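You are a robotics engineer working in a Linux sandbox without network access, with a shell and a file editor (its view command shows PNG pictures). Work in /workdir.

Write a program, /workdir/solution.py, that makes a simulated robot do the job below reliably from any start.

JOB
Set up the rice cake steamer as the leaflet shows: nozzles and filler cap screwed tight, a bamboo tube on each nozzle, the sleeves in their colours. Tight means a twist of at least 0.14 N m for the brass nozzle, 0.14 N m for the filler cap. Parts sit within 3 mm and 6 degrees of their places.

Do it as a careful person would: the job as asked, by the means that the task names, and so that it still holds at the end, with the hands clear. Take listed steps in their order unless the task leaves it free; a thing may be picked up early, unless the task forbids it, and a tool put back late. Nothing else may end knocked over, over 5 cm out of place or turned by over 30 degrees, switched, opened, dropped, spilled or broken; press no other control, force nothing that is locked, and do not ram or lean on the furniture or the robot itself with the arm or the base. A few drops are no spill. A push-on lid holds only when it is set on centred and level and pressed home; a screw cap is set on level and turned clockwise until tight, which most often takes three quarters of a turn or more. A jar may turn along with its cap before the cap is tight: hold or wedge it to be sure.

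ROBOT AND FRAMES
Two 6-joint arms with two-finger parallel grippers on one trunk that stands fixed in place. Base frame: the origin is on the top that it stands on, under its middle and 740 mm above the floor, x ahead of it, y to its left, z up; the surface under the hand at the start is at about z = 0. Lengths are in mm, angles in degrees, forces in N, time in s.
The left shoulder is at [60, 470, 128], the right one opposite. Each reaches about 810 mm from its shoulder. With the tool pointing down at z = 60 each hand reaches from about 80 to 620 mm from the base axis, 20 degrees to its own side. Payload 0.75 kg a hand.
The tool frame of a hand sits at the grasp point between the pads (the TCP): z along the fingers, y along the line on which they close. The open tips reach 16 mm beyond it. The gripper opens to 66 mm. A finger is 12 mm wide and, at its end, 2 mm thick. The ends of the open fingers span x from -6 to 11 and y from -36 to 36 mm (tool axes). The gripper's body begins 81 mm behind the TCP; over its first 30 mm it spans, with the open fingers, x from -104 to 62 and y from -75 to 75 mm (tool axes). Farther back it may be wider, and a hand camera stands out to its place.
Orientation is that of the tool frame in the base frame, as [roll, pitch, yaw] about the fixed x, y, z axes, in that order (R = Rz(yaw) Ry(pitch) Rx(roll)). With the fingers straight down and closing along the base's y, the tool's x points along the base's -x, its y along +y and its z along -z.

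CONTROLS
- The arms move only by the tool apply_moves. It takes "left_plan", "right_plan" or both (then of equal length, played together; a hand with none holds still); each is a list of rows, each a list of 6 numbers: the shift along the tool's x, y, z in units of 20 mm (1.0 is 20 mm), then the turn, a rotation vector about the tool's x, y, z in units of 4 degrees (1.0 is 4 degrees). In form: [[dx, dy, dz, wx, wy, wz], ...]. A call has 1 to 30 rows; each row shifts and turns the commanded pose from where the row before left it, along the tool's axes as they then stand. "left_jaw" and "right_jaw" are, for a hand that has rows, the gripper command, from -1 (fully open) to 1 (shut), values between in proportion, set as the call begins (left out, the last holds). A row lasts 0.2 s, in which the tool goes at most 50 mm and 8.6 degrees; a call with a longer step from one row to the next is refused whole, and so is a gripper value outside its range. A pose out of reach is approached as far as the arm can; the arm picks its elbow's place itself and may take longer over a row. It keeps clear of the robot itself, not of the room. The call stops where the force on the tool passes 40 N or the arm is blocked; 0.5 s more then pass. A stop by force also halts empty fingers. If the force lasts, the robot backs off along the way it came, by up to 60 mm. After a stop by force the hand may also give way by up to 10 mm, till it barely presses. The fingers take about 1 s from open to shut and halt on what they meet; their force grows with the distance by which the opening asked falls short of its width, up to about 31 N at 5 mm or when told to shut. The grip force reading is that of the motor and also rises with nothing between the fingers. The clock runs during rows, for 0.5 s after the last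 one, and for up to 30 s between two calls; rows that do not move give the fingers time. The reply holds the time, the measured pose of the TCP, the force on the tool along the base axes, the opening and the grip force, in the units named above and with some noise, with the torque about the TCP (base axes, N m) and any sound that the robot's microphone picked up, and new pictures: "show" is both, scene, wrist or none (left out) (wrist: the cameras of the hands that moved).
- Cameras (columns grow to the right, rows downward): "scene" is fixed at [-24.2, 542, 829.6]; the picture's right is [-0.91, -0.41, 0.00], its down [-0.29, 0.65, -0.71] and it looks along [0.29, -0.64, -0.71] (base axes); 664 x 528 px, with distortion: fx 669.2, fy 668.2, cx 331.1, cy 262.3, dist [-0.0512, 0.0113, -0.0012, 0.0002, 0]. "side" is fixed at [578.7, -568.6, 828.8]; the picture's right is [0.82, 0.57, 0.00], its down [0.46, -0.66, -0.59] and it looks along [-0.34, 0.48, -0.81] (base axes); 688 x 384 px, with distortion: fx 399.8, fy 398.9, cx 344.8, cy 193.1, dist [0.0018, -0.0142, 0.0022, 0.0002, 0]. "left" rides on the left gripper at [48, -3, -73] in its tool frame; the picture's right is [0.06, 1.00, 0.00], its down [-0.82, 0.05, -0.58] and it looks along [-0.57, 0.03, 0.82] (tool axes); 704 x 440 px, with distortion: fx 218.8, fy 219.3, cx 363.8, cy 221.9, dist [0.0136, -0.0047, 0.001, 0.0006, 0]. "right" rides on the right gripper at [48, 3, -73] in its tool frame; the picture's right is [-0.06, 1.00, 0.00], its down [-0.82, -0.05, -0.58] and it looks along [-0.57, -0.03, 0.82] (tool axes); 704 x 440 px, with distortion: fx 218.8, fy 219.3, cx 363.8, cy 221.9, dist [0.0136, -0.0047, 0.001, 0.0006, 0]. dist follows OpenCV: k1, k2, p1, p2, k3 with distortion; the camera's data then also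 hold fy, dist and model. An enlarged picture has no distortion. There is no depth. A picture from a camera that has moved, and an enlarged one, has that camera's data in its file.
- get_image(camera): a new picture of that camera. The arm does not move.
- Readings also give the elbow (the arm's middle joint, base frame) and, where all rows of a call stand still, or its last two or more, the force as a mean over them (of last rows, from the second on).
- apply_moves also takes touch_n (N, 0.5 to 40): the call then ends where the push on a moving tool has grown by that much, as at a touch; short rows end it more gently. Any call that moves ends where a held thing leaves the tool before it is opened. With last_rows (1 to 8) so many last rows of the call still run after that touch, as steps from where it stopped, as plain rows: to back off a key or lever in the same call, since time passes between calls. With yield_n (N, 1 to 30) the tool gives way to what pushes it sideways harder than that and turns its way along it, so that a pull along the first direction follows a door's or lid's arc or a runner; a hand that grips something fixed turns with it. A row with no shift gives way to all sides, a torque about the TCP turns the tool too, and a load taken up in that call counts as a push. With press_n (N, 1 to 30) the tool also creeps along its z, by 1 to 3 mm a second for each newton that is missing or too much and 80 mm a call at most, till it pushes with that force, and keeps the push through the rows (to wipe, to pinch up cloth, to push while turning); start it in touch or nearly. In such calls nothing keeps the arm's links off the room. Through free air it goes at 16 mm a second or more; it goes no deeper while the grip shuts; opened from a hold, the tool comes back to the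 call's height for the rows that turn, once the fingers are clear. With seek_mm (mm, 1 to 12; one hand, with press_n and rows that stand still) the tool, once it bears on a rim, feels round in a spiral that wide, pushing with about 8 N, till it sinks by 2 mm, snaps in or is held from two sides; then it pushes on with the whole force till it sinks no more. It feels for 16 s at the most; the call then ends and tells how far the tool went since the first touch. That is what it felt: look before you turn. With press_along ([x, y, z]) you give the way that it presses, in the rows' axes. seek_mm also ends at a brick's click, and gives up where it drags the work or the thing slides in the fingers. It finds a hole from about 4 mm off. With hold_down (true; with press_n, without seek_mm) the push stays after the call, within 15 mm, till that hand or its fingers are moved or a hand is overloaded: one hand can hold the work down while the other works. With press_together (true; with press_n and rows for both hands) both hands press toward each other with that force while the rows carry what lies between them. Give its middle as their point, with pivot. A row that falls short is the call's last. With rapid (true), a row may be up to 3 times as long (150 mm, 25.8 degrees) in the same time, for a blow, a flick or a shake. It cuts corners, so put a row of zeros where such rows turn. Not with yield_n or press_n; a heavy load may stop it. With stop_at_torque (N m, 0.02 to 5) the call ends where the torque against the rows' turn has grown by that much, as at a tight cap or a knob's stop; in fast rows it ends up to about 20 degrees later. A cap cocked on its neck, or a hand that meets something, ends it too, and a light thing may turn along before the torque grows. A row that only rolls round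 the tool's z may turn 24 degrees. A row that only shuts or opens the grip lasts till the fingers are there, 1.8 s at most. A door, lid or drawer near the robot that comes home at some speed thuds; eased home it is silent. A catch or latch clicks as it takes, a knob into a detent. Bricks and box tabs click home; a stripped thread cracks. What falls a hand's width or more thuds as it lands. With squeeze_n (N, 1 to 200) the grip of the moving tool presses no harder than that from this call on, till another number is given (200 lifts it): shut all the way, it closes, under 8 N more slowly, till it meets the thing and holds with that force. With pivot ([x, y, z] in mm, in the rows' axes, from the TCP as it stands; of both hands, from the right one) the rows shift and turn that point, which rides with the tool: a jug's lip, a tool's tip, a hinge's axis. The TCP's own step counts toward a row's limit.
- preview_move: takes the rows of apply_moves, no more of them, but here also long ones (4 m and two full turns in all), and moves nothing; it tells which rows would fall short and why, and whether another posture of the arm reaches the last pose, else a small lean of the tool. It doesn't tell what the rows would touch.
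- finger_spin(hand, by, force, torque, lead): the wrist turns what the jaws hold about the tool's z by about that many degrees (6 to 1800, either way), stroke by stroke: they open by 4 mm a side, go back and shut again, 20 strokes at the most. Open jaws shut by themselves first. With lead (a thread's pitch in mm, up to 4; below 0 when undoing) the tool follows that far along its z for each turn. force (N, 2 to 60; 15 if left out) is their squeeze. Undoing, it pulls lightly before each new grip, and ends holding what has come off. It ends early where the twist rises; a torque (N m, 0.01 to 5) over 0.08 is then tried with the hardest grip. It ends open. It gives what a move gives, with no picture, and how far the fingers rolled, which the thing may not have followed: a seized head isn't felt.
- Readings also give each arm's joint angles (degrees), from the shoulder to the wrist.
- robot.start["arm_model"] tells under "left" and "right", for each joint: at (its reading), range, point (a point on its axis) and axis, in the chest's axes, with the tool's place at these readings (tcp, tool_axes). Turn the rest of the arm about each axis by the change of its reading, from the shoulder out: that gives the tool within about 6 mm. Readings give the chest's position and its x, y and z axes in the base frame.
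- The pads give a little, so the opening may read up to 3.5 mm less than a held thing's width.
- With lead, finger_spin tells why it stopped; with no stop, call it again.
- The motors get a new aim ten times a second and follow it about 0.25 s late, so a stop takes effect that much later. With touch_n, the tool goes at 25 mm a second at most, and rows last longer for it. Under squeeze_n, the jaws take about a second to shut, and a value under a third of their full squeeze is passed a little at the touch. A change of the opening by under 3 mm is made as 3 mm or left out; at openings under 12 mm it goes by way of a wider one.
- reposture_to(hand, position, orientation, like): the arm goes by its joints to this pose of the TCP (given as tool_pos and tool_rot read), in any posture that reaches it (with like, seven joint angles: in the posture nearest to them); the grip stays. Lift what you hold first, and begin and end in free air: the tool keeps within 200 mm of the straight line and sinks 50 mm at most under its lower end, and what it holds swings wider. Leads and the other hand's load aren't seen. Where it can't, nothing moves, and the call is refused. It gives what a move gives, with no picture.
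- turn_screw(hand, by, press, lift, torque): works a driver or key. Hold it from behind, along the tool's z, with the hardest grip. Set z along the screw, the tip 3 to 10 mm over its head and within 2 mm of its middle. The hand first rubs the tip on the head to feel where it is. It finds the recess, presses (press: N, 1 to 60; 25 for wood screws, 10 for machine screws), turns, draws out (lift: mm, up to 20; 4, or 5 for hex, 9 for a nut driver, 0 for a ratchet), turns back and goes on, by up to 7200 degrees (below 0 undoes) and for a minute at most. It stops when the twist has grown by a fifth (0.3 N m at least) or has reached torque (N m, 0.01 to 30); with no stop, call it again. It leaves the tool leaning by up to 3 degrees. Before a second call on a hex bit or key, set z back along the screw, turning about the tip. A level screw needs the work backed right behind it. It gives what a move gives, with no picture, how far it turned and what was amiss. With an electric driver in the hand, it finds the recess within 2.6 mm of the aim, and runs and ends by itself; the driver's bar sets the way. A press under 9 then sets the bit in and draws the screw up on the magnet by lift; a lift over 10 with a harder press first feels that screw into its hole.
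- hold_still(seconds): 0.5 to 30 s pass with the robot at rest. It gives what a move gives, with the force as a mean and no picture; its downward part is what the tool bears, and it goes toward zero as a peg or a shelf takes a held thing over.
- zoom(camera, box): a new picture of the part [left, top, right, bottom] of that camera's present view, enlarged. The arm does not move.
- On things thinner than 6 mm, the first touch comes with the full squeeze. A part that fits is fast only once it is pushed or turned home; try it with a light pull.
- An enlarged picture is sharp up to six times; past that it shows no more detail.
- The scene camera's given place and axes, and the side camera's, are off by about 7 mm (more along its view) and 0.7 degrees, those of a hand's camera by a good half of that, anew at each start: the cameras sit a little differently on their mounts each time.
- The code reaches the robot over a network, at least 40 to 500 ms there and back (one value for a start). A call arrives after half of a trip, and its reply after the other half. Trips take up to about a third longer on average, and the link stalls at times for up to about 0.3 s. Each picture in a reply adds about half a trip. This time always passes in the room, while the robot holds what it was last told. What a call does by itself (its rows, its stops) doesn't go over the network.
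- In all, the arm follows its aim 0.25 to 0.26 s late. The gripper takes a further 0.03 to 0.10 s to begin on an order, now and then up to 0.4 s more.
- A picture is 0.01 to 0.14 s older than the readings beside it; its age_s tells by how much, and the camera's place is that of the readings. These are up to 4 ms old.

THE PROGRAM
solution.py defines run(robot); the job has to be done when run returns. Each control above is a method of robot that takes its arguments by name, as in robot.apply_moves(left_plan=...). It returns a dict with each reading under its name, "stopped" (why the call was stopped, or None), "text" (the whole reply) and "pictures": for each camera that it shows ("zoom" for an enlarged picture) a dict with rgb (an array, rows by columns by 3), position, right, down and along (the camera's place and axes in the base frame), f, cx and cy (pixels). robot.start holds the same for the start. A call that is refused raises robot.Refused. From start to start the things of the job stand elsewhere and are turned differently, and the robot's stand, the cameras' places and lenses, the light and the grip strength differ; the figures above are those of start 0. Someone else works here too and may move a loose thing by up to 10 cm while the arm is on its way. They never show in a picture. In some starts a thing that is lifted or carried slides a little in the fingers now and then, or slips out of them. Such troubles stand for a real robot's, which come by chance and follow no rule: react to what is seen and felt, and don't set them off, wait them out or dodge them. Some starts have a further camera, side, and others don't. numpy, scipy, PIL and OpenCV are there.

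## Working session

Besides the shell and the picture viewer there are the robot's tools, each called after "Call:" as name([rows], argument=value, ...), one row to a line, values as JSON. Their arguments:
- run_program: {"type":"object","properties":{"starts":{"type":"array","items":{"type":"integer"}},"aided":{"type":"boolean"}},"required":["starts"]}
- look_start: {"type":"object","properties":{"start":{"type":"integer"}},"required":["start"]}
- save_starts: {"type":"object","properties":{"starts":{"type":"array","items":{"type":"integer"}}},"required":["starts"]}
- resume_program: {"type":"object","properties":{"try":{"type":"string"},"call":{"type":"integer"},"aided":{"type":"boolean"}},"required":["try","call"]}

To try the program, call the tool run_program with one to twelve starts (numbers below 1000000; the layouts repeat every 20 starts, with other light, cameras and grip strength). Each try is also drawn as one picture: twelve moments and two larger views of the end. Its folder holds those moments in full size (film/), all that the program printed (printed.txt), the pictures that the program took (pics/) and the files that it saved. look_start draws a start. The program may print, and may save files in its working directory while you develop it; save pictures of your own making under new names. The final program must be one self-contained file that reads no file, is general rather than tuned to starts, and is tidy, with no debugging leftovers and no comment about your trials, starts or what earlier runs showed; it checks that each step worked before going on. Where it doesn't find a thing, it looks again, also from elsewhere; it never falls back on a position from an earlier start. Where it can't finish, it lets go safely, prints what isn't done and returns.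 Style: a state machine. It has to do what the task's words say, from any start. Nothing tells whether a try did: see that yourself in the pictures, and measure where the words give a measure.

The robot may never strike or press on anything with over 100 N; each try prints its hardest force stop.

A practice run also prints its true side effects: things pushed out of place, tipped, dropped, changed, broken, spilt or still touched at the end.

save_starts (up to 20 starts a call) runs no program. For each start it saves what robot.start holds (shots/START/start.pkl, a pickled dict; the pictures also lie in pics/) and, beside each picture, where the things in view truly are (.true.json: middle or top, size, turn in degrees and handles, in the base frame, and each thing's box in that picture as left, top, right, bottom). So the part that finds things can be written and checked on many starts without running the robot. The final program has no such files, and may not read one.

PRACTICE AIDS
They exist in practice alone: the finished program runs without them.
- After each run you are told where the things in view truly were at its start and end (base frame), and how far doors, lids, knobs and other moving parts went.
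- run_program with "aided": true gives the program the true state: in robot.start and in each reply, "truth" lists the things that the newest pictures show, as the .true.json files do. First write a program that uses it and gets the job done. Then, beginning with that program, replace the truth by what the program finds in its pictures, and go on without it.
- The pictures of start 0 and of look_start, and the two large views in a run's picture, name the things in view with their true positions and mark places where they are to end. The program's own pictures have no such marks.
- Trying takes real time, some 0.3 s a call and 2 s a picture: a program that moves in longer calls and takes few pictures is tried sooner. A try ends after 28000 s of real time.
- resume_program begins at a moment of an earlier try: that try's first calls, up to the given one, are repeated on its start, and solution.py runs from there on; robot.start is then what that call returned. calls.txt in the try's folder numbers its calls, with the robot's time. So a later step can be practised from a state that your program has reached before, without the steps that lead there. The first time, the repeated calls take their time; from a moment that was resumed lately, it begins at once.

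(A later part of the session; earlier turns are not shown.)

Call:
run_program(starts=[21014,61200,61301,61402,61503,61604,61705,61806,61908,62010,62117,62219])

```text
start 21014: the program ran to its end; ended at 989 s after 618 calls; force stops 0; side effects: none; picture: runs/037_start21014/film.png
truly, at the start (base frame, mm): steamer boiler middle [285.0, -1.0, 45.0], turned 174.0 degrees; bamboo tube middle [247.0, -200.0, 59.0], turned 151.0 degrees; red rattan sleeve middle [305.0, -200.0, 24.0], turned -90.0 degrees; bamboo tube middle [305.0, -280.0, 59.0], turned -90.0 degrees; yellow rattan sleeve middle [395.0, -200.0, 24.0], turned -90.0 degrees; bamboo tube middle [395.0, -280.0, 59.0], turned -90.0 degrees; green rattan sleeve middle [132.0, -265.0, 20.0], turned 156.0 degrees; brass nozzle middle [229.0, 207.0, 22.0], turned -90.0 degrees; brass nozzle middle [279.0, 282.0, 22.0], turned -90.0 degrees; brass nozzle middle [339.0, 206.0, 22.0], turned -90.0 degrees; filler cap middle [384.0, 281.0, 14.0], turned -90.0 degrees; bamboo tray middle [305.0, -240.0, 9.0], turned -90.0 degrees; nozzle tray middle [299.0, 247.0, 7.0], turned -90.0 degrees; rice cake steamer leaflet middle [584.0, 34.0, 133.0], turned -87.0 degrees
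truly, at the end (base frame, mm): steamer boiler middle [282.0, 9.0, 45.0], turned 173.0 degrees; bamboo tube middle [275.0, -43.0, 148.0], turned -154.0 degrees; red rattan sleeve middle [329.0, -11.0, 150.0], turned -97.0 degrees; bamboo tube middle [330.0, -10.0, 148.0], turned -82.0 degrees; yellow rattan sleeve middle [276.0, -43.0, 150.0], turned -52.0 degrees; bamboo tube middle [230.0, 1.0, 148.0], turned -80.0 degrees; green rattan sleeve middle [230.0, 0.0, 150.0], turned 165.0 degrees; brass nozzle middle [275.0, -43.0, 96.0], turned 54.0 degrees; brass nozzle middle [330.0, -10.0, 96.0], turned 13.0 degrees; brass nozzle middle [230.0, 2.0, 96.0], turned 24.0 degrees; filler cap middle [287.0, 57.0, 88.0], turned -85.0 degrees; nozzle tray middle [299.0, 247.0, 7.0], turned -90.0 degrees; bamboo tray middle [305.0, -240.0, 9.0], turned -90.0 degrees
Setback: the nozzle is not where it was
Setback: the tube is not home
The steamer is set up: least twist read 0.29 N m, worst misfit 39% of what is allowed.

start 61200: the program ran to its end; ended at 1114 s after 705 calls; force stops 0; side effects: none; picture: runs/037_start61200/film.png
truly, at the start (base frame, mm): steamer boiler middle [351.0, -104.0, 45.0], turned -89.0 degrees; bamboo tube middle [61.0, -337.0, 55.0], turned -66.0 degrees; red rattan sleeve middle [360.0, -305.0, 24.0], turned -95.0 degrees; bamboo tube middle [353.0, -384.0, 59.0], turned -95.0 degrees; yellow rattan sleeve middle [450.0, -312.0, 24.0], turned -95.0 degrees; bamboo tube middle [443.0, -392.0, 59.0], turned -95.0 degrees; green rattan sleeve middle [271.0, -297.0, 24.0], turned -95.0 degrees; brass nozzle middle [285.0, 100.0, 22.0], turned -91.0 degrees; brass nozzle middle [336.0, 174.0, 22.0], turned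 -91.0 degrees; brass nozzle middle [395.0, 98.0, 22.0], turned -91.0 degrees; filler cap middle [441.0, 173.0, 14.0], turned -91.0 degrees; bamboo tray middle [357.0, -344.0, 9.0], turned -95.0 degrees; nozzle tray middle [356.0, 139.0, 7.0], turned -91.0 degrees; rice cake steamer leaflet middle [630.0, -137.0, 133.0], turned -92.0 degrees
truly, at the end (base frame, mm): steamer boiler middle [350.0, -107.0, 45.0], turned -90.0 degrees; bamboo tube middle [363.0, -157.0, 148.0], turned 38.0 degrees; red rattan sleeve middle [364.0, -56.0, 150.0], turned -94.0 degrees; bamboo tube middle [363.0, -56.0, 148.0], turned -63.0 degrees; yellow rattan sleeve middle [402.0, -106.0, 150.0], turned -46.0 degrees; bamboo tube middle [402.0, -106.0, 148.0], turned -63.0 degrees; green rattan sleeve middle [363.0, -157.0, 150.0], turned -91.0 degrees; brass nozzle middle [363.0, -157.0, 96.0], turned 119.0 degrees; brass nozzle middle [363.0, -56.0, 96.0], turned -123.0 degrees; brass nozzle middle [402.0, -107.0, 96.0], turned -77.0 degrees; filler cap middle [302.0, -107.0, 88.0], turned 46.0 degrees; bamboo tray middle [359.0, -338.0, 9.0], turned -93.0 degrees; polvoron press leaflet middle [414.0, 780.0, 443.0], turned -90.0 degrees; nozzle tray middle [356.0, 139.0, 7.0], turned -91.0 degrees
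Setback: the nozzle is not where it was
Setback: the tube slid in the fingers
Setback: the yellow sleeve is not where it was
The steamer is set up: least twist read 0.33 N m, worst misfit 19% of what is allowed.

start 61301: the program ran to its end; ended at 1047 s after 635 calls; force stops 1, the hardest at 40 N; side effects: none; picture: runs/037_start61301/film.png
truly, at the start (base frame, mm): steamer boiler middle [305.0, -51.0, 45.0], turned -91.0 degrees; bamboo tube middle [142.0, -340.0, 55.0], turned 44.0 degrees; red rattan sleeve middle [320.0, -261.0, 24.0], turned -87.0 degrees; bamboo tube middle [325.0, -340.0, 59.0], turned -87.0 degrees; yellow rattan sleeve middle [410.0, -255.0, 24.0], turned -87.0 degrees; bamboo tube middle [414.0, -335.0, 59.0], turned -87.0 degrees; green rattan sleeve middle [132.0, -236.0, 20.0], turned 54.0 degrees; brass nozzle middle [223.0, 180.0, 22.0], turned -103.0 degrees; brass nozzle middle [288.0, 242.0, 22.0], turned -103.0 degrees; brass nozzle middle [330.0, 156.0, 22.0], turned -103.0 degrees; filler cap middle [390.0, 219.0, 14.0], turned -103.0 degrees; nozzle tray middle [300.0, 204.0, 7.0], turned -103.0 degrees; bamboo tray middle [322.0, -300.0, 9.0], turned -87.0 degrees; rice cake steamer leaflet middle [580.0, -55.0, 133.0], turned -90.0 degrees
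truly, at the end (base frame, mm): steamer boiler middle [306.0, -56.0, 45.0], turned -97.0 degrees; bamboo tube middle [313.0, -108.0, 148.0], turned -83.0 degrees; red rattan sleeve middle [326.0, -8.0, 150.0], turned -155.0 degrees; bamboo tube middle [326.0, -8.0, 148.0], turned -53.0 degrees; yellow rattan sleeve middle [358.0, -63.0, 150.0], turned -48.0 degrees; bamboo tube middle [357.0, -63.0, 148.0], turned -39.0 degrees; green rattan sleeve middle [313.0, -108.0, 150.0], turned 32.0 degrees; brass nozzle middle [326.0, -8.0, 96.0], turned 52.0 degrees; brass nozzle middle [357.0, -63.0, 96.0], turned -59.0 degrees; brass nozzle middle [313.0, -108.0, 96.0], turned 84.0 degrees; filler cap middle [258.0, -50.0, 88.0], turned 38.0 degrees; bamboo tray middle [322.0, -301.0, 9.0], turned -87.0 degrees; nozzle tray middle [300.0, 204.0, 7.0], turned -103.0 degrees; polvoron press leaflet middle [363.0, 830.0, 443.0], turned -90.0 degrees
Setback: the cap is not where it was
The steamer is set up: least twist read 0.27 N m, worst misfit 22% of what is allowed.

start 61402: the program ran to its end; ended at 929 s after 574 calls; force stops 0; side effects: none; picture: runs/037_start61402/film.png
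truly, at the start (base frame, mm): steamer boiler middle [266.0, 55.0, 45.0], turned -90.0 degrees; bamboo tube middle [218.0, -267.0, 59.0], turned -139.0 degrees; red rattan sleeve middle [313.0, -158.0, 24.0], turned -89.0 degrees; bamboo tube middle [314.0, -238.0, 59.0], turned -89.0 degrees; yellow rattan sleeve middle [403.0, -157.0, 24.0], turned -89.0 degrees; bamboo tube middle [404.0, -237.0, 59.0], turned -89.0 degrees; green rattan sleeve middle [134.0, -279.0, 20.0], turned 132.0 degrees; brass nozzle middle [210.0, 265.0, 22.0], turned -96.0 degrees; brass nozzle middle [268.0, 335.0, 22.0], turned -96.0 degrees; brass nozzle middle [320.0, 253.0, 22.0], turned -96.0 degrees; filler cap middle [372.0, 323.0, 14.0], turned -96.0 degrees; bamboo tray middle [314.0, -198.0, 9.0], turned -89.0 degrees; rice cake steamer leaflet middle [567.0, -7.0, 133.0], turned -90.0 degrees; nozzle tray middle [284.0, 298.0, 7.0], turned -96.0 degrees
truly, at the end (base frame, mm): steamer boiler middle [265.0, 56.0, 45.0], turned -91.0 degrees; bamboo tube middle [280.0, 106.0, 148.0], turned -158.0 degrees; red rattan sleeve middle [280.0, 106.0, 150.0], turned -66.0 degrees; bamboo tube middle [317.0, 56.0, 148.0], turned -28.0 degrees; yellow rattan sleeve middle [318.0, 56.0, 150.0], turned -46.0 degrees; bamboo tube middle [278.0, 6.0, 148.0], turned -76.0 degrees; green rattan sleeve middle [278.0, 6.0, 150.0], turned 55.0 degrees; brass nozzle middle [278.0, 6.0, 96.0], turned 46.0 degrees; brass nozzle middle [317.0, 56.0, 96.0], turned 22.0 degrees; brass nozzle middle [279.0, 106.0, 96.0], turned 38.0 degrees; filler cap middle [217.0, 57.0, 88.0], turned 14.0 degrees; nozzle tray middle [284.0, 298.0, 7.0], turned -96.0 degrees; salt shaker middle [350.0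, -720.0, 158.0], turned -90.0 degrees; bamboo tray middle [313.0, -199.0, 9.0], turned -89.0 degrees; chilli pot lid middle [350.0, -795.0, 132.0], turned -90.0 degrees
Setback: the red sleeve is not where it was
The steamer is set up: least twist read 0.27 N m, worst misfit 27% of what is allowed.

start 61503: the program ran to its end; ended at 948 s after 587 calls; force stops 0; side effects: none; picture: runs/037_start61503/film.png
truly, at the start (base frame, mm): steamer boiler middle [248.0, -5.0, 45.0], turned -92.0 degrees; bamboo tube middle [198.0, -281.0, 59.0], turned -129.0 degrees; red rattan sleeve middle [255.0, -213.0, 24.0], turned -88.0 degrees; bamboo tube middle [257.0, -293.0, 59.0], turned -88.0 degrees; yellow rattan sleeve middle [345.0, -210.0, 24.0], turned -88.0 degrees; bamboo tube middle [347.0, -290.0, 59.0], turned -88.0 degrees; green rattan sleeve middle [56.0, -234.0, 20.0], turned 63.0 degrees; brass nozzle middle [168.0, 209.0, 22.0], turned -95.0 degrees; brass nozzle middle [224.0, 280.0, 22.0], turned -95.0 degrees; brass nozzle middle [277.0, 200.0, 22.0], turned -95.0 degrees; filler cap middle [329.0, 270.0, 14.0], turned -95.0 degrees; rice cake steamer leaflet middle [531.0, 23.0, 133.0], turned -93.0 degrees; bamboo tray middle [256.0, -253.0, 9.0], turned -88.0 degrees; nozzle tray middle [241.0, 243.0, 7.0], turned -95.0 degrees
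truly, at the end (base frame, mm): steamer boiler middle [246.0, 1.0, 45.0], turned -94.0 degrees; bamboo tube middle [298.0, -2.0, 148.0], turned -40.0 degrees; red rattan sleeve middle [263.0, 50.0, 150.0], turned -63.0 degrees; bamboo tube middle [256.0, -50.0, 148.0], turned -91.0 degrees; yellow rattan sleeve middle [298.0, -2.0, 150.0], turned -62.0 degrees; bamboo tube middle [263.0, 50.0, 148.0], turned -49.0 degrees; green rattan sleeve middle [256.0, -50.0, 150.0], turned 29.0 degrees; brass nozzle middle [297.0, -3.0, 96.0], turned 53.0 degrees; brass nozzle middle [255.0, -50.0, 96.0], turned 40.0 degrees; brass nozzle middle [262.0, 50.0, 96.0], turned 44.0 degrees; filler cap middle [198.0, 4.0, 88.0], turned 15.0 degrees; nozzle tray middle [241.0, 243.0, 7.0], turned -95.0 degrees; bamboo tray middle [256.0, -253.0, 9.0], turned -88.0 degrees
The steamer is set up: least twist read 0.28 N m, worst misfit 40% of what is allowed.

start 61604: the program ran to its end; ended at 893 s after 574 calls; force stops 0; side effects: none; picture: runs/037_start61604/film.png
truly, at the start (base frame, mm): steamer boiler middle [199.0, -7.0, 45.0], turned 10.0 degrees; bamboo tube middle [94.0, -315.0, 55.0], turned -42.0 degrees; red rattan sleeve middle [273.0, -197.0, 24.0], turned -94.0 degrees; bamboo tube middle [267.0, -277.0, 59.0], turned -94.0 degrees; yellow rattan sleeve middle [362.0, -203.0, 24.0], turned -94.0 degrees; bamboo tube middle [357.0, -283.0, 59.0], turned -94.0 degrees; green rattan sleeve middle [85.0, -230.0, 20.0], turned -14.0 degrees; brass nozzle middle [156.0, 232.0, 22.0], turned -100.0 degrees; brass nozzle middle [218.0, 297.0, 22.0], turned -100.0 degrees; brass nozzle middle [264.0, 212.0, 22.0], turned -100.0 degrees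; filler cap middle [321.0, 278.0, 14.0], turned -100.0 degrees; bamboo tray middle [270.0, -237.0, 9.0], turned -94.0 degrees; nozzle tray middle [232.0, 259.0, 7.0], turned -100.0 degrees; rice cake steamer leaflet middle [539.0, 39.0, 133.0], turned -89.0 degrees
truly, at the end (base frame, mm): steamer boiler middle [198.0, -1.0, 45.0], turned 11.0 degrees; bamboo tube middle [147.0, 3.0, 148.0], turned 88.0 degrees; red rattan sleeve middle [147.0, 3.0, 150.0], turned -82.0 degrees; bamboo tube middle [189.0, 50.0, 148.0], turned -69.0 degrees; yellow rattan sleeve middle [189.0, 49.0, 150.0], turned -67.0 degrees; bamboo tube middle [245.0, 22.0, 148.0], turned -39.0 degrees; green rattan sleeve middle [246.0, 22.0, 150.0], turned 44.0 degrees; brass nozzle middle [146.0, 3.0, 96.0], turned 31.0 degrees; brass nozzle middle [189.0, 50.0, 96.0], turned 25.0 degrees; brass nozzle middle [245.0, 21.0, 96.0], turned 31.0 degrees; filler cap middle [207.0, -48.0, 88.0], turned -15.0 degrees; nozzle tray middle [232.0, 259.0, 7.0], turned -100.0 degrees; bamboo tray middle [269.0, -236.0, 9.0], turned -94.0 degrees
Setback: the cap is not where it was
The steamer is set up: least twist read 0.28 N m, worst misfit 20% of what is allowed.

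start 61705: the program ran to its end; ended at 1229 s after 679 calls; force stops 0; side effects: none; picture: runs/037_start61705/film.png
truly, at the start (base frame, mm): steamer boiler middle [316.0, -60.0, 45.0], turned -88.0 degrees; bamboo tube middle [283.0, -288.0, 59.0], turned -147.0 degrees; red rattan sleeve middle [355.0, -250.0, 24.0], turned -90.0 degrees; bamboo tube middle [355.0, -330.0, 59.0], turned -90.0 degrees; yellow rattan sleeve middle [445.0, -250.0, 24.0], turned -90.0 degrees; bamboo tube middle [445.0, -330.0, 59.0], turned -90.0 degrees; green rattan sleeve middle [191.0, -248.0, 20.0], turned 115.0 degrees; brass nozzle middle [262.0, 171.0, 22.0], turned -102.0 degrees; brass nozzle middle [326.0, 234.0, 22.0], turned -102.0 degrees; brass nozzle middle [369.0, 148.0, 22.0], turned -102.0 degrees; filler cap middle [429.0, 212.0, 14.0], turned -102.0 degrees; nozzle tray middle [338.0, 196.0, 7.0], turned -102.0 degrees; bamboo tray middle [355.0, -290.0, 9.0], turned -90.0 degrees; rice cake steamer leaflet middle [616.0, -48.0, 133.0], turned -91.0 degrees
truly, at the end (base frame, mm): steamer boiler middle [318.0, -63.0, 45.0], turned -89.0 degrees; bamboo tube middle [331.0, -12.0, 148.0], turned -105.0 degrees; red rattan sleeve middle [331.0, -11.0, 150.0], turned -150.0 degrees; bamboo tube middle [370.0, -62.0, 148.0], turned -54.0 degrees; yellow rattan sleeve middle [371.0, -62.0, 150.0], turned -44.0 degrees; bamboo tube middle [332.0, -113.0, 148.0], turned -89.0 degrees; green rattan sleeve middle [333.0, -113.0, 150.0], turned 114.0 degrees; brass nozzle middle [332.0, -113.0, 96.0], turned 96.0 degrees; brass nozzle middle [331.0, -12.0, 96.0], turned 45.0 degrees; brass nozzle middle [370.0, -62.0, 96.0],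 turned -67.0 degrees; filler cap middle [270.0, -63.0, 88.0], turned 28.0 degrees; bamboo tray middle [355.0, -290.0, 9.0], turned -90.0 degrees; nozzle tray middle [338.0, 196.0, 7.0], turned -102.0 degrees
Setback: the left arm stopped in row 3 (left hand): the held thing left the tool
The steamer is set up: least twist read 0.28 N m, worst misfit 17% of what is allowed.

start 61806: the program ran to its end; ended at 1145 s after 648 calls; force stops 0; side effects: none; picture: runs/037_start61806/film.png
truly, at the start (base frame, mm): steamer boiler middle [262.0, -60.0, 45.0], turned -17.0 degrees; bamboo tube middle [228.0, -315.0, 59.0], turned -78.0 degrees; red rattan sleeve middle [294.0, -245.0, 24.0], turned -90.0 degrees; bamboo tube middle [294.0, -325.0, 59.0], turned -90.0 degrees; yellow rattan sleeve middle [384.0, -246.0, 24.0], turned -90.0 degrees; bamboo tube middle [384.0, -326.0, 59.0], turned -91.0 degrees; green rattan sleeve middle [134.0, -263.0, 20.0], turned 72.0 degrees; brass nozzle middle [228.0, 153.0, 22.0], turned -98.0 degrees; brass nozzle middle [287.0, 220.0, 22.0], turned -98.0 degrees; brass nozzle middle [337.0, 138.0, 22.0], turned -98.0 degrees; filler cap middle [391.0, 206.0, 14.0], turned -98.0 degrees; bamboo tray middle [294.0, -285.0, 9.0], turned -91.0 degrees; nozzle tray middle [302.0, 183.0, 7.0], turned -98.0 degrees; rice cake steamer leaflet middle [579.0, -26.0, 133.0], turned -89.0 degrees
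truly, at the end (base frame, mm): steamer boiler middle [264.0, -63.0, 45.0], turned -20.0 degrees; bamboo tube middle [315.0, -67.0, 148.0], turned 7.0 degrees; red rattan sleeve middle [221.0, -33.0, 150.0], turned -111.0 degrees; bamboo tube middle [221.0, -33.0, 148.0], turned -82.0 degrees; yellow rattan sleeve middle [282.0, -15.0, 150.0], turned -83.0 degrees; bamboo tube middle [282.0, -15.0, 148.0], turned -52.0 degrees; green rattan sleeve middle [316.0, -67.0, 150.0], turned 70.0 degrees; brass nozzle middle [282.0, -14.0, 96.0], turned 40.0 degrees; brass nozzle middle [221.0, -33.0, 96.0], turned 27.0 degrees; brass nozzle middle [316.0, -68.0, 96.0], turned 1.0 degrees; filler cap middle [247.0, -108.0, 88.0], turned -9.0 degrees; bamboo tray middle [294.0, -285.0, 9.0], turned -91.0 degrees; nozzle tray middle [302.0, 183.0, 7.0], turned -98.0 degrees
Setback: the cap is not where it was
Setback: the yellow sleeve is not home
Setback: the yellow sleeve is not home
The steamer is set up: least twist read 0.28 N m, worst misfit 38% of what is allowed.

start 61908: the program ran to its end; ended at 1138 s after 591 calls; force stops 0; side effects: none; picture: runs/037_start61908/film.png
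truly, at the start (base frame, mm): steamer boiler middle [342.0, 61.0, 45.0], turned -177.0 degrees; bamboo tube middle [116.0, -159.0, 55.0], turned -21.0 degrees; red rattan sleeve middle [366.0, -162.0, 24.0], turned -87.0 degrees; bamboo tube middle [371.0, -242.0, 59.0], turned -87.0 degrees; yellow rattan sleeve middle [456.0, -156.0, 24.0], turned -87.0 degrees; bamboo tube middle [461.0, -236.0, 59.0], turned -87.0 degrees; green rattan sleeve middle [157.0, -243.0, 20.0], turned 132.0 degrees; brass nozzle middle [278.0, 239.0, 22.0], turned -93.0 degrees; brass nozzle middle [332.0, 311.0, 22.0], turned -93.0 degrees; brass nozzle middle [388.0, 233.0, 22.0], turned -93.0 degrees; filler cap middle [437.0, 305.0, 14.0], turned -93.0 degrees; bamboo tray middle [368.0, -202.0, 9.0], turned -87.0 degrees; nozzle tray middle [350.0, 275.0, 7.0], turned -93.0 degrees; rice cake steamer leaflet middle [640.0, 38.0, 133.0], turned -90.0 degrees
truly, at the end (base frame, mm): steamer boiler middle [337.0, 72.0, 45.0], turned -178.0 degrees; bamboo tube middle [387.0, 60.0, 148.0], turned 14.0 degrees; red rattan sleeve middle [387.0, 60.0, 150.0], turned -143.0 degrees; bamboo tube middle [287.0, 57.0, 148.0], turned -67.0 degrees; yellow rattan sleeve middle [339.0, 21.0, 150.0], turned -71.0 degrees; bamboo tube middle [339.0, 20.0, 148.0], turned -38.0 degrees; green rattan sleeve middle [287.0, 56.0, 150.0], turned -151.0 degrees; brass nozzle middle [387.0, 61.0, 96.0], turned 50.0 degrees; brass nozzle middle [339.0, 20.0, 96.0], turned 10.0 degrees; brass nozzle middle [287.0, 57.0, 96.0], turned 45.0 degrees; filler cap middle [335.0, 120.0, 88.0], turned 33.0 degrees; nozzle tray middle [350.0, 275.0, 7.0], turned -93.0 degrees; bamboo tray middle [368.0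, -202.0, 9.0], turned -87.0 degrees
Setback: the nozzle is not where it was
The steamer is set up: least twist read 0.28 N m, worst misfit 39% of what is allowed.

start 62010: the program ran to its end; ended at 1387 s after 715 calls; force stops 0; side effects: none; picture: runs/037_start62010/film.png
truly, at the start (base frame, mm): steamer boiler middle [229.0, -6.0, 45.0], turned -91.0 degrees; bamboo tube middle [184.0, -296.0, 59.0], turned 100.0 degrees; red rattan sleeve middle [255.0, -200.0, 24.0], turned -90.0 degrees; bamboo tube middle [255.0, -280.0, 59.0], turned -90.0 degrees; yellow rattan sleeve middle [345.0, -200.0, 24.0], turned -90.0 degrees; bamboo tube middle [345.0, -280.0, 59.0], turned -90.0 degrees; green rattan sleeve middle [85.0, -212.0, 20.0], turned -20.0 degrees; brass nozzle middle [187.0, 188.0, 22.0], turned -79.0 degrees; brass nozzle middle [221.0, 272.0, 22.0], turned -79.0 degrees; brass nozzle middle [295.0, 210.0, 22.0], turned -79.0 degrees; filler cap middle [324.0, 292.0, 14.0], turned -79.0 degrees; rice cake steamer leaflet middle [530.0, 14.0, 133.0], turned -86.0 degrees; bamboo tray middle [255.0, -240.0, 9.0], turned -90.0 degrees; nozzle tray middle [248.0, 241.0, 7.0], turned -79.0 degrees
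truly, at the end (base frame, mm): steamer boiler middle [229.0, -1.0, 45.0], turned -90.0 degrees; bamboo tube middle [281.0, -1.0, 148.0], turned -144.0 degrees; red rattan sleeve middle [243.0, 49.0, 150.0], turned -75.0 degrees; bamboo tube middle [242.0, -52.0, 148.0], turned -88.0 degrees; yellow rattan sleeve middle [281.0, -2.0, 150.0], turned -60.0 degrees; bamboo tube middle [242.0, 49.0, 148.0], turned -48.0 degrees; green rattan sleeve middle [243.0, -52.0, 150.0], turned -47.0 degrees; brass nozzle middle [242.0, 49.0, 96.0], turned -19.0 degrees; brass nozzle middle [281.0, -1.0, 96.0], turned 62.0 degrees; brass nozzle middle [242.0, -52.0, 96.0], turned -96.0 degrees; filler cap middle [181.0, -2.0, 88.0], turned 33.0 degrees; nozzle tray middle [253.0, 244.0, 7.0], turned -82.0 degrees; bamboo tray middle [255.0, -240.0, 9.0], turned -90.0 degrees
Setback: the nozzle slid in the fingers
Setback: the left arm stopped in row 18 (left hand): the held thing left the tool
Setback: the fingers missed the nozzle
The steamer is set up: least twist read 0.27 N m, worst misfit 61% of what is allowed.

start 62117: the program ran to its end; ended at 933 s after 574 calls; force stops 0; side effects: none; picture: runs/037_start62117/film.png
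truly, at the start (base frame, mm): steamer boiler middle [213.0, 3.0, 45.0], turned -93.0 degrees; bamboo tube middle [34.0, -323.0, 55.0], turned -93.0 degrees; red rattan sleeve middle [216.0, -207.0, 24.0], turned -89.0 degrees; bamboo tube middle [217.0, -287.0, 59.0], turned -89.0 degrees; yellow rattan sleeve middle [306.0, -206.0, 24.0], turned -89.0 degrees; bamboo tube middle [307.0, -286.0, 59.0], turned -89.0 degrees; green rattan sleeve middle [133.0, -219.0, 24.0], turned -55.0 degrees; brass nozzle middle [131.0, 217.0, 22.0], turned -95.0 degrees; brass nozzle middle [187.0, 287.0, 22.0], turned -95.0 degrees; brass nozzle middle [240.0, 207.0, 22.0], turned -95.0 degrees; filler cap middle [292.0, 278.0, 14.0], turned -95.0 degrees; rice cake steamer leaflet middle [482.0, 12.0, 133.0], turned -87.0 degrees; nozzle tray middle [204.0, 251.0, 7.0], turned -95.0 degrees; bamboo tray middle [217.0, -247.0, 9.0], turned -89.0 degrees
truly, at the end (base frame, mm): steamer boiler middle [211.0, 12.0, 45.0], turned -91.0 degrees; bamboo tube middle [224.0, -38.0, 148.0], turned 0.0 degrees; red rattan sleeve middle [226.0, 62.0, 150.0], turned -75.0 degrees; bamboo tube middle [226.0, 62.0, 148.0], turned -92.0 degrees; yellow rattan sleeve middle [264.0, 12.0, 150.0], turned -60.0 degrees; bamboo tube middle [263.0, 12.0, 148.0], turned -38.0 degrees; green rattan sleeve middle [224.0, -39.0, 150.0], turned -74.0 degrees; brass nozzle middle [263.0, 12.0, 96.0], turned 78.0 degrees; brass nozzle middle [224.0, -38.0, 96.0], turned 43.0 degrees; brass nozzle middle [225.0, 62.0, 96.0], turned 44.0 degrees; filler cap middle [163.0, 13.0, 88.0], turned 9.0 degrees; nozzle tray middle [204.0, 250.0, 7.0], turned -95.0 degrees; bamboo tray middle [217.0, -247.0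, 9.0], turned -89.0 degrees
The steamer is set up: least twist read 0.27 N m, worst misfit 40% of what is allowed.

start 62219: the program ran to its end; ended at 944 s after 593 calls; force stops 0; side effects: none; picture: runs/037_start62219/film.png
truly, at the start (base frame, mm): steamer boiler middle [288.0, -3.0, 45.0], turned -164.0 degrees; bamboo tube middle [78.0, -193.0, 55.0], turned -53.0 degrees; red rattan sleeve middle [321.0, -215.0, 24.0], turned -93.0 degrees; bamboo tube middle [318.0, -295.0, 59.0], turned -93.0 degrees; yellow rattan sleeve middle [411.0, -219.0, 24.0], turned -93.0 degrees; bamboo tube middle [407.0, -299.0, 59.0], turned -93.0 degrees; green rattan sleeve middle [52.0, -263.0, 20.0], turned -78.0 degrees; brass nozzle middle [223.0, 208.0, 22.0], turned -96.0 degrees; brass nozzle middle [280.0, 278.0, 22.0], turned -96.0 degrees; brass nozzle middle [332.0, 198.0, 22.0], turned -96.0 degrees; filler cap middle [384.0, 268.0, 14.0], turned -96.0 degrees; bamboo tray middle [319.0, -255.0, 9.0], turned -93.0 degrees; nozzle tray middle [296.0, 241.0, 7.0], turned -96.0 degrees; rice cake steamer leaflet middle [582.0, -11.0, 133.0], turned -88.0 degrees
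truly, at the end (base frame, mm): steamer boiler middle [289.0, -2.0, 45.0], turned -164.0 degrees; bamboo tube middle [304.0, -51.0, 148.0], turned -64.0 degrees; red rattan sleeve middle [342.0, 0.0, 150.0], turned -76.0 degrees; bamboo tube middle [341.0, -1.0, 148.0], turned -63.0 degrees; yellow rattan sleeve middle [305.0, -51.0, 150.0], turned -15.0 degrees; bamboo tube middle [245.0, -29.0, 148.0], turned -92.0 degrees; green rattan sleeve middle [246.0, -29.0, 150.0], turned -121.0 degrees; brass nozzle middle [304.0, -52.0, 96.0], turned 57.0 degrees; brass nozzle middle [341.0, -1.0, 96.0], turned 48.0 degrees; brass nozzle middle [245.0, -29.0, 96.0], turned 34.0 degrees; filler cap middle [276.0, 44.0, 88.0], turned 19.0 degrees; bamboo tray middle [319.0, -255.0, 9.0], turned -93.0 degrees; nozzle tray middle [296.0, 241.0, 7.0], turned -96.0 degrees
Setback: the tube slid in the fingers
The steamer is set up: least twist read 0.27 N m, worst misfit 34% of what is allowed.
```

```bash
cd /workdir
python3 - <<'EOF'
import re
src=open('dev/check030.py').read()
D='''D = {
21014: ((285,-1,174),(282,9,173),(287,57,88),[(275,-43),(330,-10),(230,2)],[(275,-43),(330,-10),(230,1)],(329,-11),(276,-43),(230,0)),
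61200: ((351,-104,-89),(350,-107,-90),(302,-107),[(363,-157),(363,-56),(402,-107)],[(363,-157),(363,-56),(402,-106)],(364,-56),(402,-106),(363,-157)),
61301: ((305,-51,-91),(306,-56,-97),(258,-50),[(326,-8),(357,-63),(313,-108)],[(313,-108),(326,-8),(357,-63)],(326,-8),(358,-63),(313,-108)),
61402: ((266,55,-90),(265,56,-91),(217,57),[(278,6),(317,56),(279,106)],[(280,106),(317,56),(278,6)],(280,106),(318,56),(278,6)),
61503: ((248,-5,-92),(246,1,-94),(198,4),[(297,-3),(255,-50),(262,50)],[(298,-2),(256,-50),(263,50)],(263,50),(298,-2),(256,-50)),
61604: ((199,-7,10),(198,-1,11),(207,-48),[(146,3),(189,50),(245,21)],[(147,3),(189,50),(245,22)],(147,3),(189,49),(246,22)),
61705: ((316,-60,-88),(318,-63,-89),(270,-63),[(332,-113),(331,-12),(370,-62)],[(331,-12),(370,-62),(332,-113)],(331,-11),(371,-62),(333,-113)),
61806: ((262,-60,-17),(264,-63,-20),(247,-108),[(282,-14),(221,-33),(316,-68)],[(315,-67),(221,-33),(282,-15)],(221,-33),(282,-15),(316,-67)),
61908: ((342,61,-177),(337,72,-178),(335,120),[(387,61),(339,20),(287,57)],[(387,60),(287,57),(339,20)],(387,60),(339,21),(287,56)),
62010: ((229,-6,-91),(229,-1,-90),(181,-2),[(242,49),(281,-1),(242,-52)],[(281,-1),(242,-52),(242,49)],(243,49),(281,-2),(243,-52)),
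62117: ((213,3,-93),(211,12,-91),(163,13),[(263,12),(224,-38),(225,62)],[(224,-38),(226,62),(263,12)],(226,62),(264,12),(224,-39)),
62219: ((288,-3,-164),(289,-2,-164),(276,44),[(304,-52),(341,-1),(245,-29)],[(304,-51),(341,-1),(245,-29)],(342,0),(305,-51),(246,-29)),
}
'''
exec(src[:src.index('D = {')]+D+src[src.index('for k,'):])
EOF
cmp solution.py runs/037_start62219/solution.py && echo "file is the one that ran"; grep -n "^import\|^from" solution.py; grep -n -i "open(\|pickle\|truth\|debug\|TODO\|trial\|practice" solution.py; grep -n "print(" solution.py | cut -c1-110; python3 -m pyflakes solution.py 2>&1 | head -3
```

```text
21014 boiler moved 10.4 mm  1 deg cap 0.9 noz 0.7 tube 0.8 sleeves r/y/g ['1.5', '0.4', '1.8']
61200 boiler moved  3.2 mm  1 deg cap 0.1 noz 0.8 tube 1.0 sleeves r/y/g ['0.8', '1.0', '0.6']
61301 boiler moved  5.1 mm  6 deg cap 0.2 noz 1.0 tube 1.0 sleeves r/y/g ['0.6', '0.7', '0.4']
61402 boiler moved  1.4 mm  1 deg cap 0.2 noz 0.9 tube 0.9 sleeves r/y/g ['0.6', '1.3', '0.7']
61503 boiler moved  6.3 mm  2 deg cap 0.4 noz 1.1 tube 0.6 sleeves r/y/g ['0.3', '0.6', '0.2']
61604 boiler moved  6.1 mm  1 deg cap 0.3 noz 1.0 tube 1.1 sleeves r/y/g ['1.1', '1.5', '1.1']
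61705 boiler moved  3.6 mm  1 deg cap 0.9 noz 0.5 tube 0.5 sleeves r/y/g ['1.4', '0.9', '0.6']
61806 boiler moved  3.6 mm  3 deg cap 0.6 noz 0.4 tube 1.1 sleeves r/y/g ['0.3', '1.0', '0.6']
61908 boiler moved 12.1 mm  1 deg cap 0.3 noz 1.1 tube 0.9 sleeves r/y/g ['0.9', '1.1', '0.8']
62010 boiler moved  5.0 mm  1 deg cap 1.0 noz 0.8 tube 0.8 sleeves r/y/g ['0.6', '1.0', '0.8']
62117 boiler moved  9.2 mm  2 deg cap 0.2 noz 0.9 tube 0.9 sleeves r/y/g ['0.6', '1.3', '0.5']
62219 boiler moved  1.4 mm  0 deg cap 0.4 noz 0.7 tube 1.3 sleeves r/y/g ['1.4', '2.0', '1.7']
file is the one that ran
5:import itertools
6:from contextlib import suppress
7:from dataclasses import dataclass
9:import cv2
10:import numpy as np
1805:                print(f"Setback: {setback}")
2004:        print("Not done:", ", ".join(f"the {kind} at place {site + 1}" for kind, site in self.steps_left(
2011:        print(f"The steamer is set up: least twist read {twist:.2f} N m, worst misfit {misfit:.0%} of wha
python3.13: No module named pyflakes
```

View /workdir/runs/037_start62010/film.png

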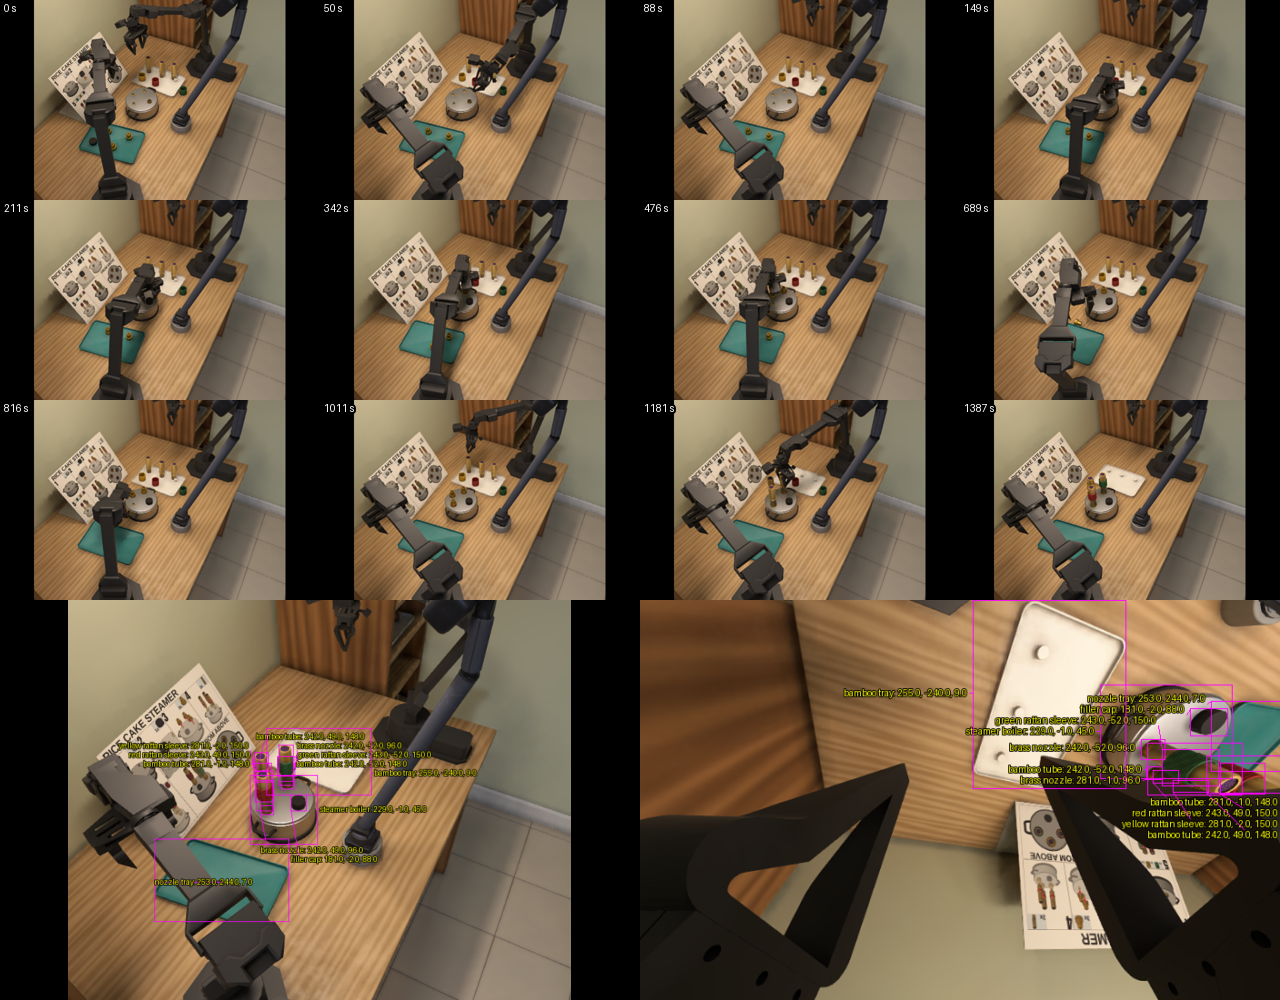

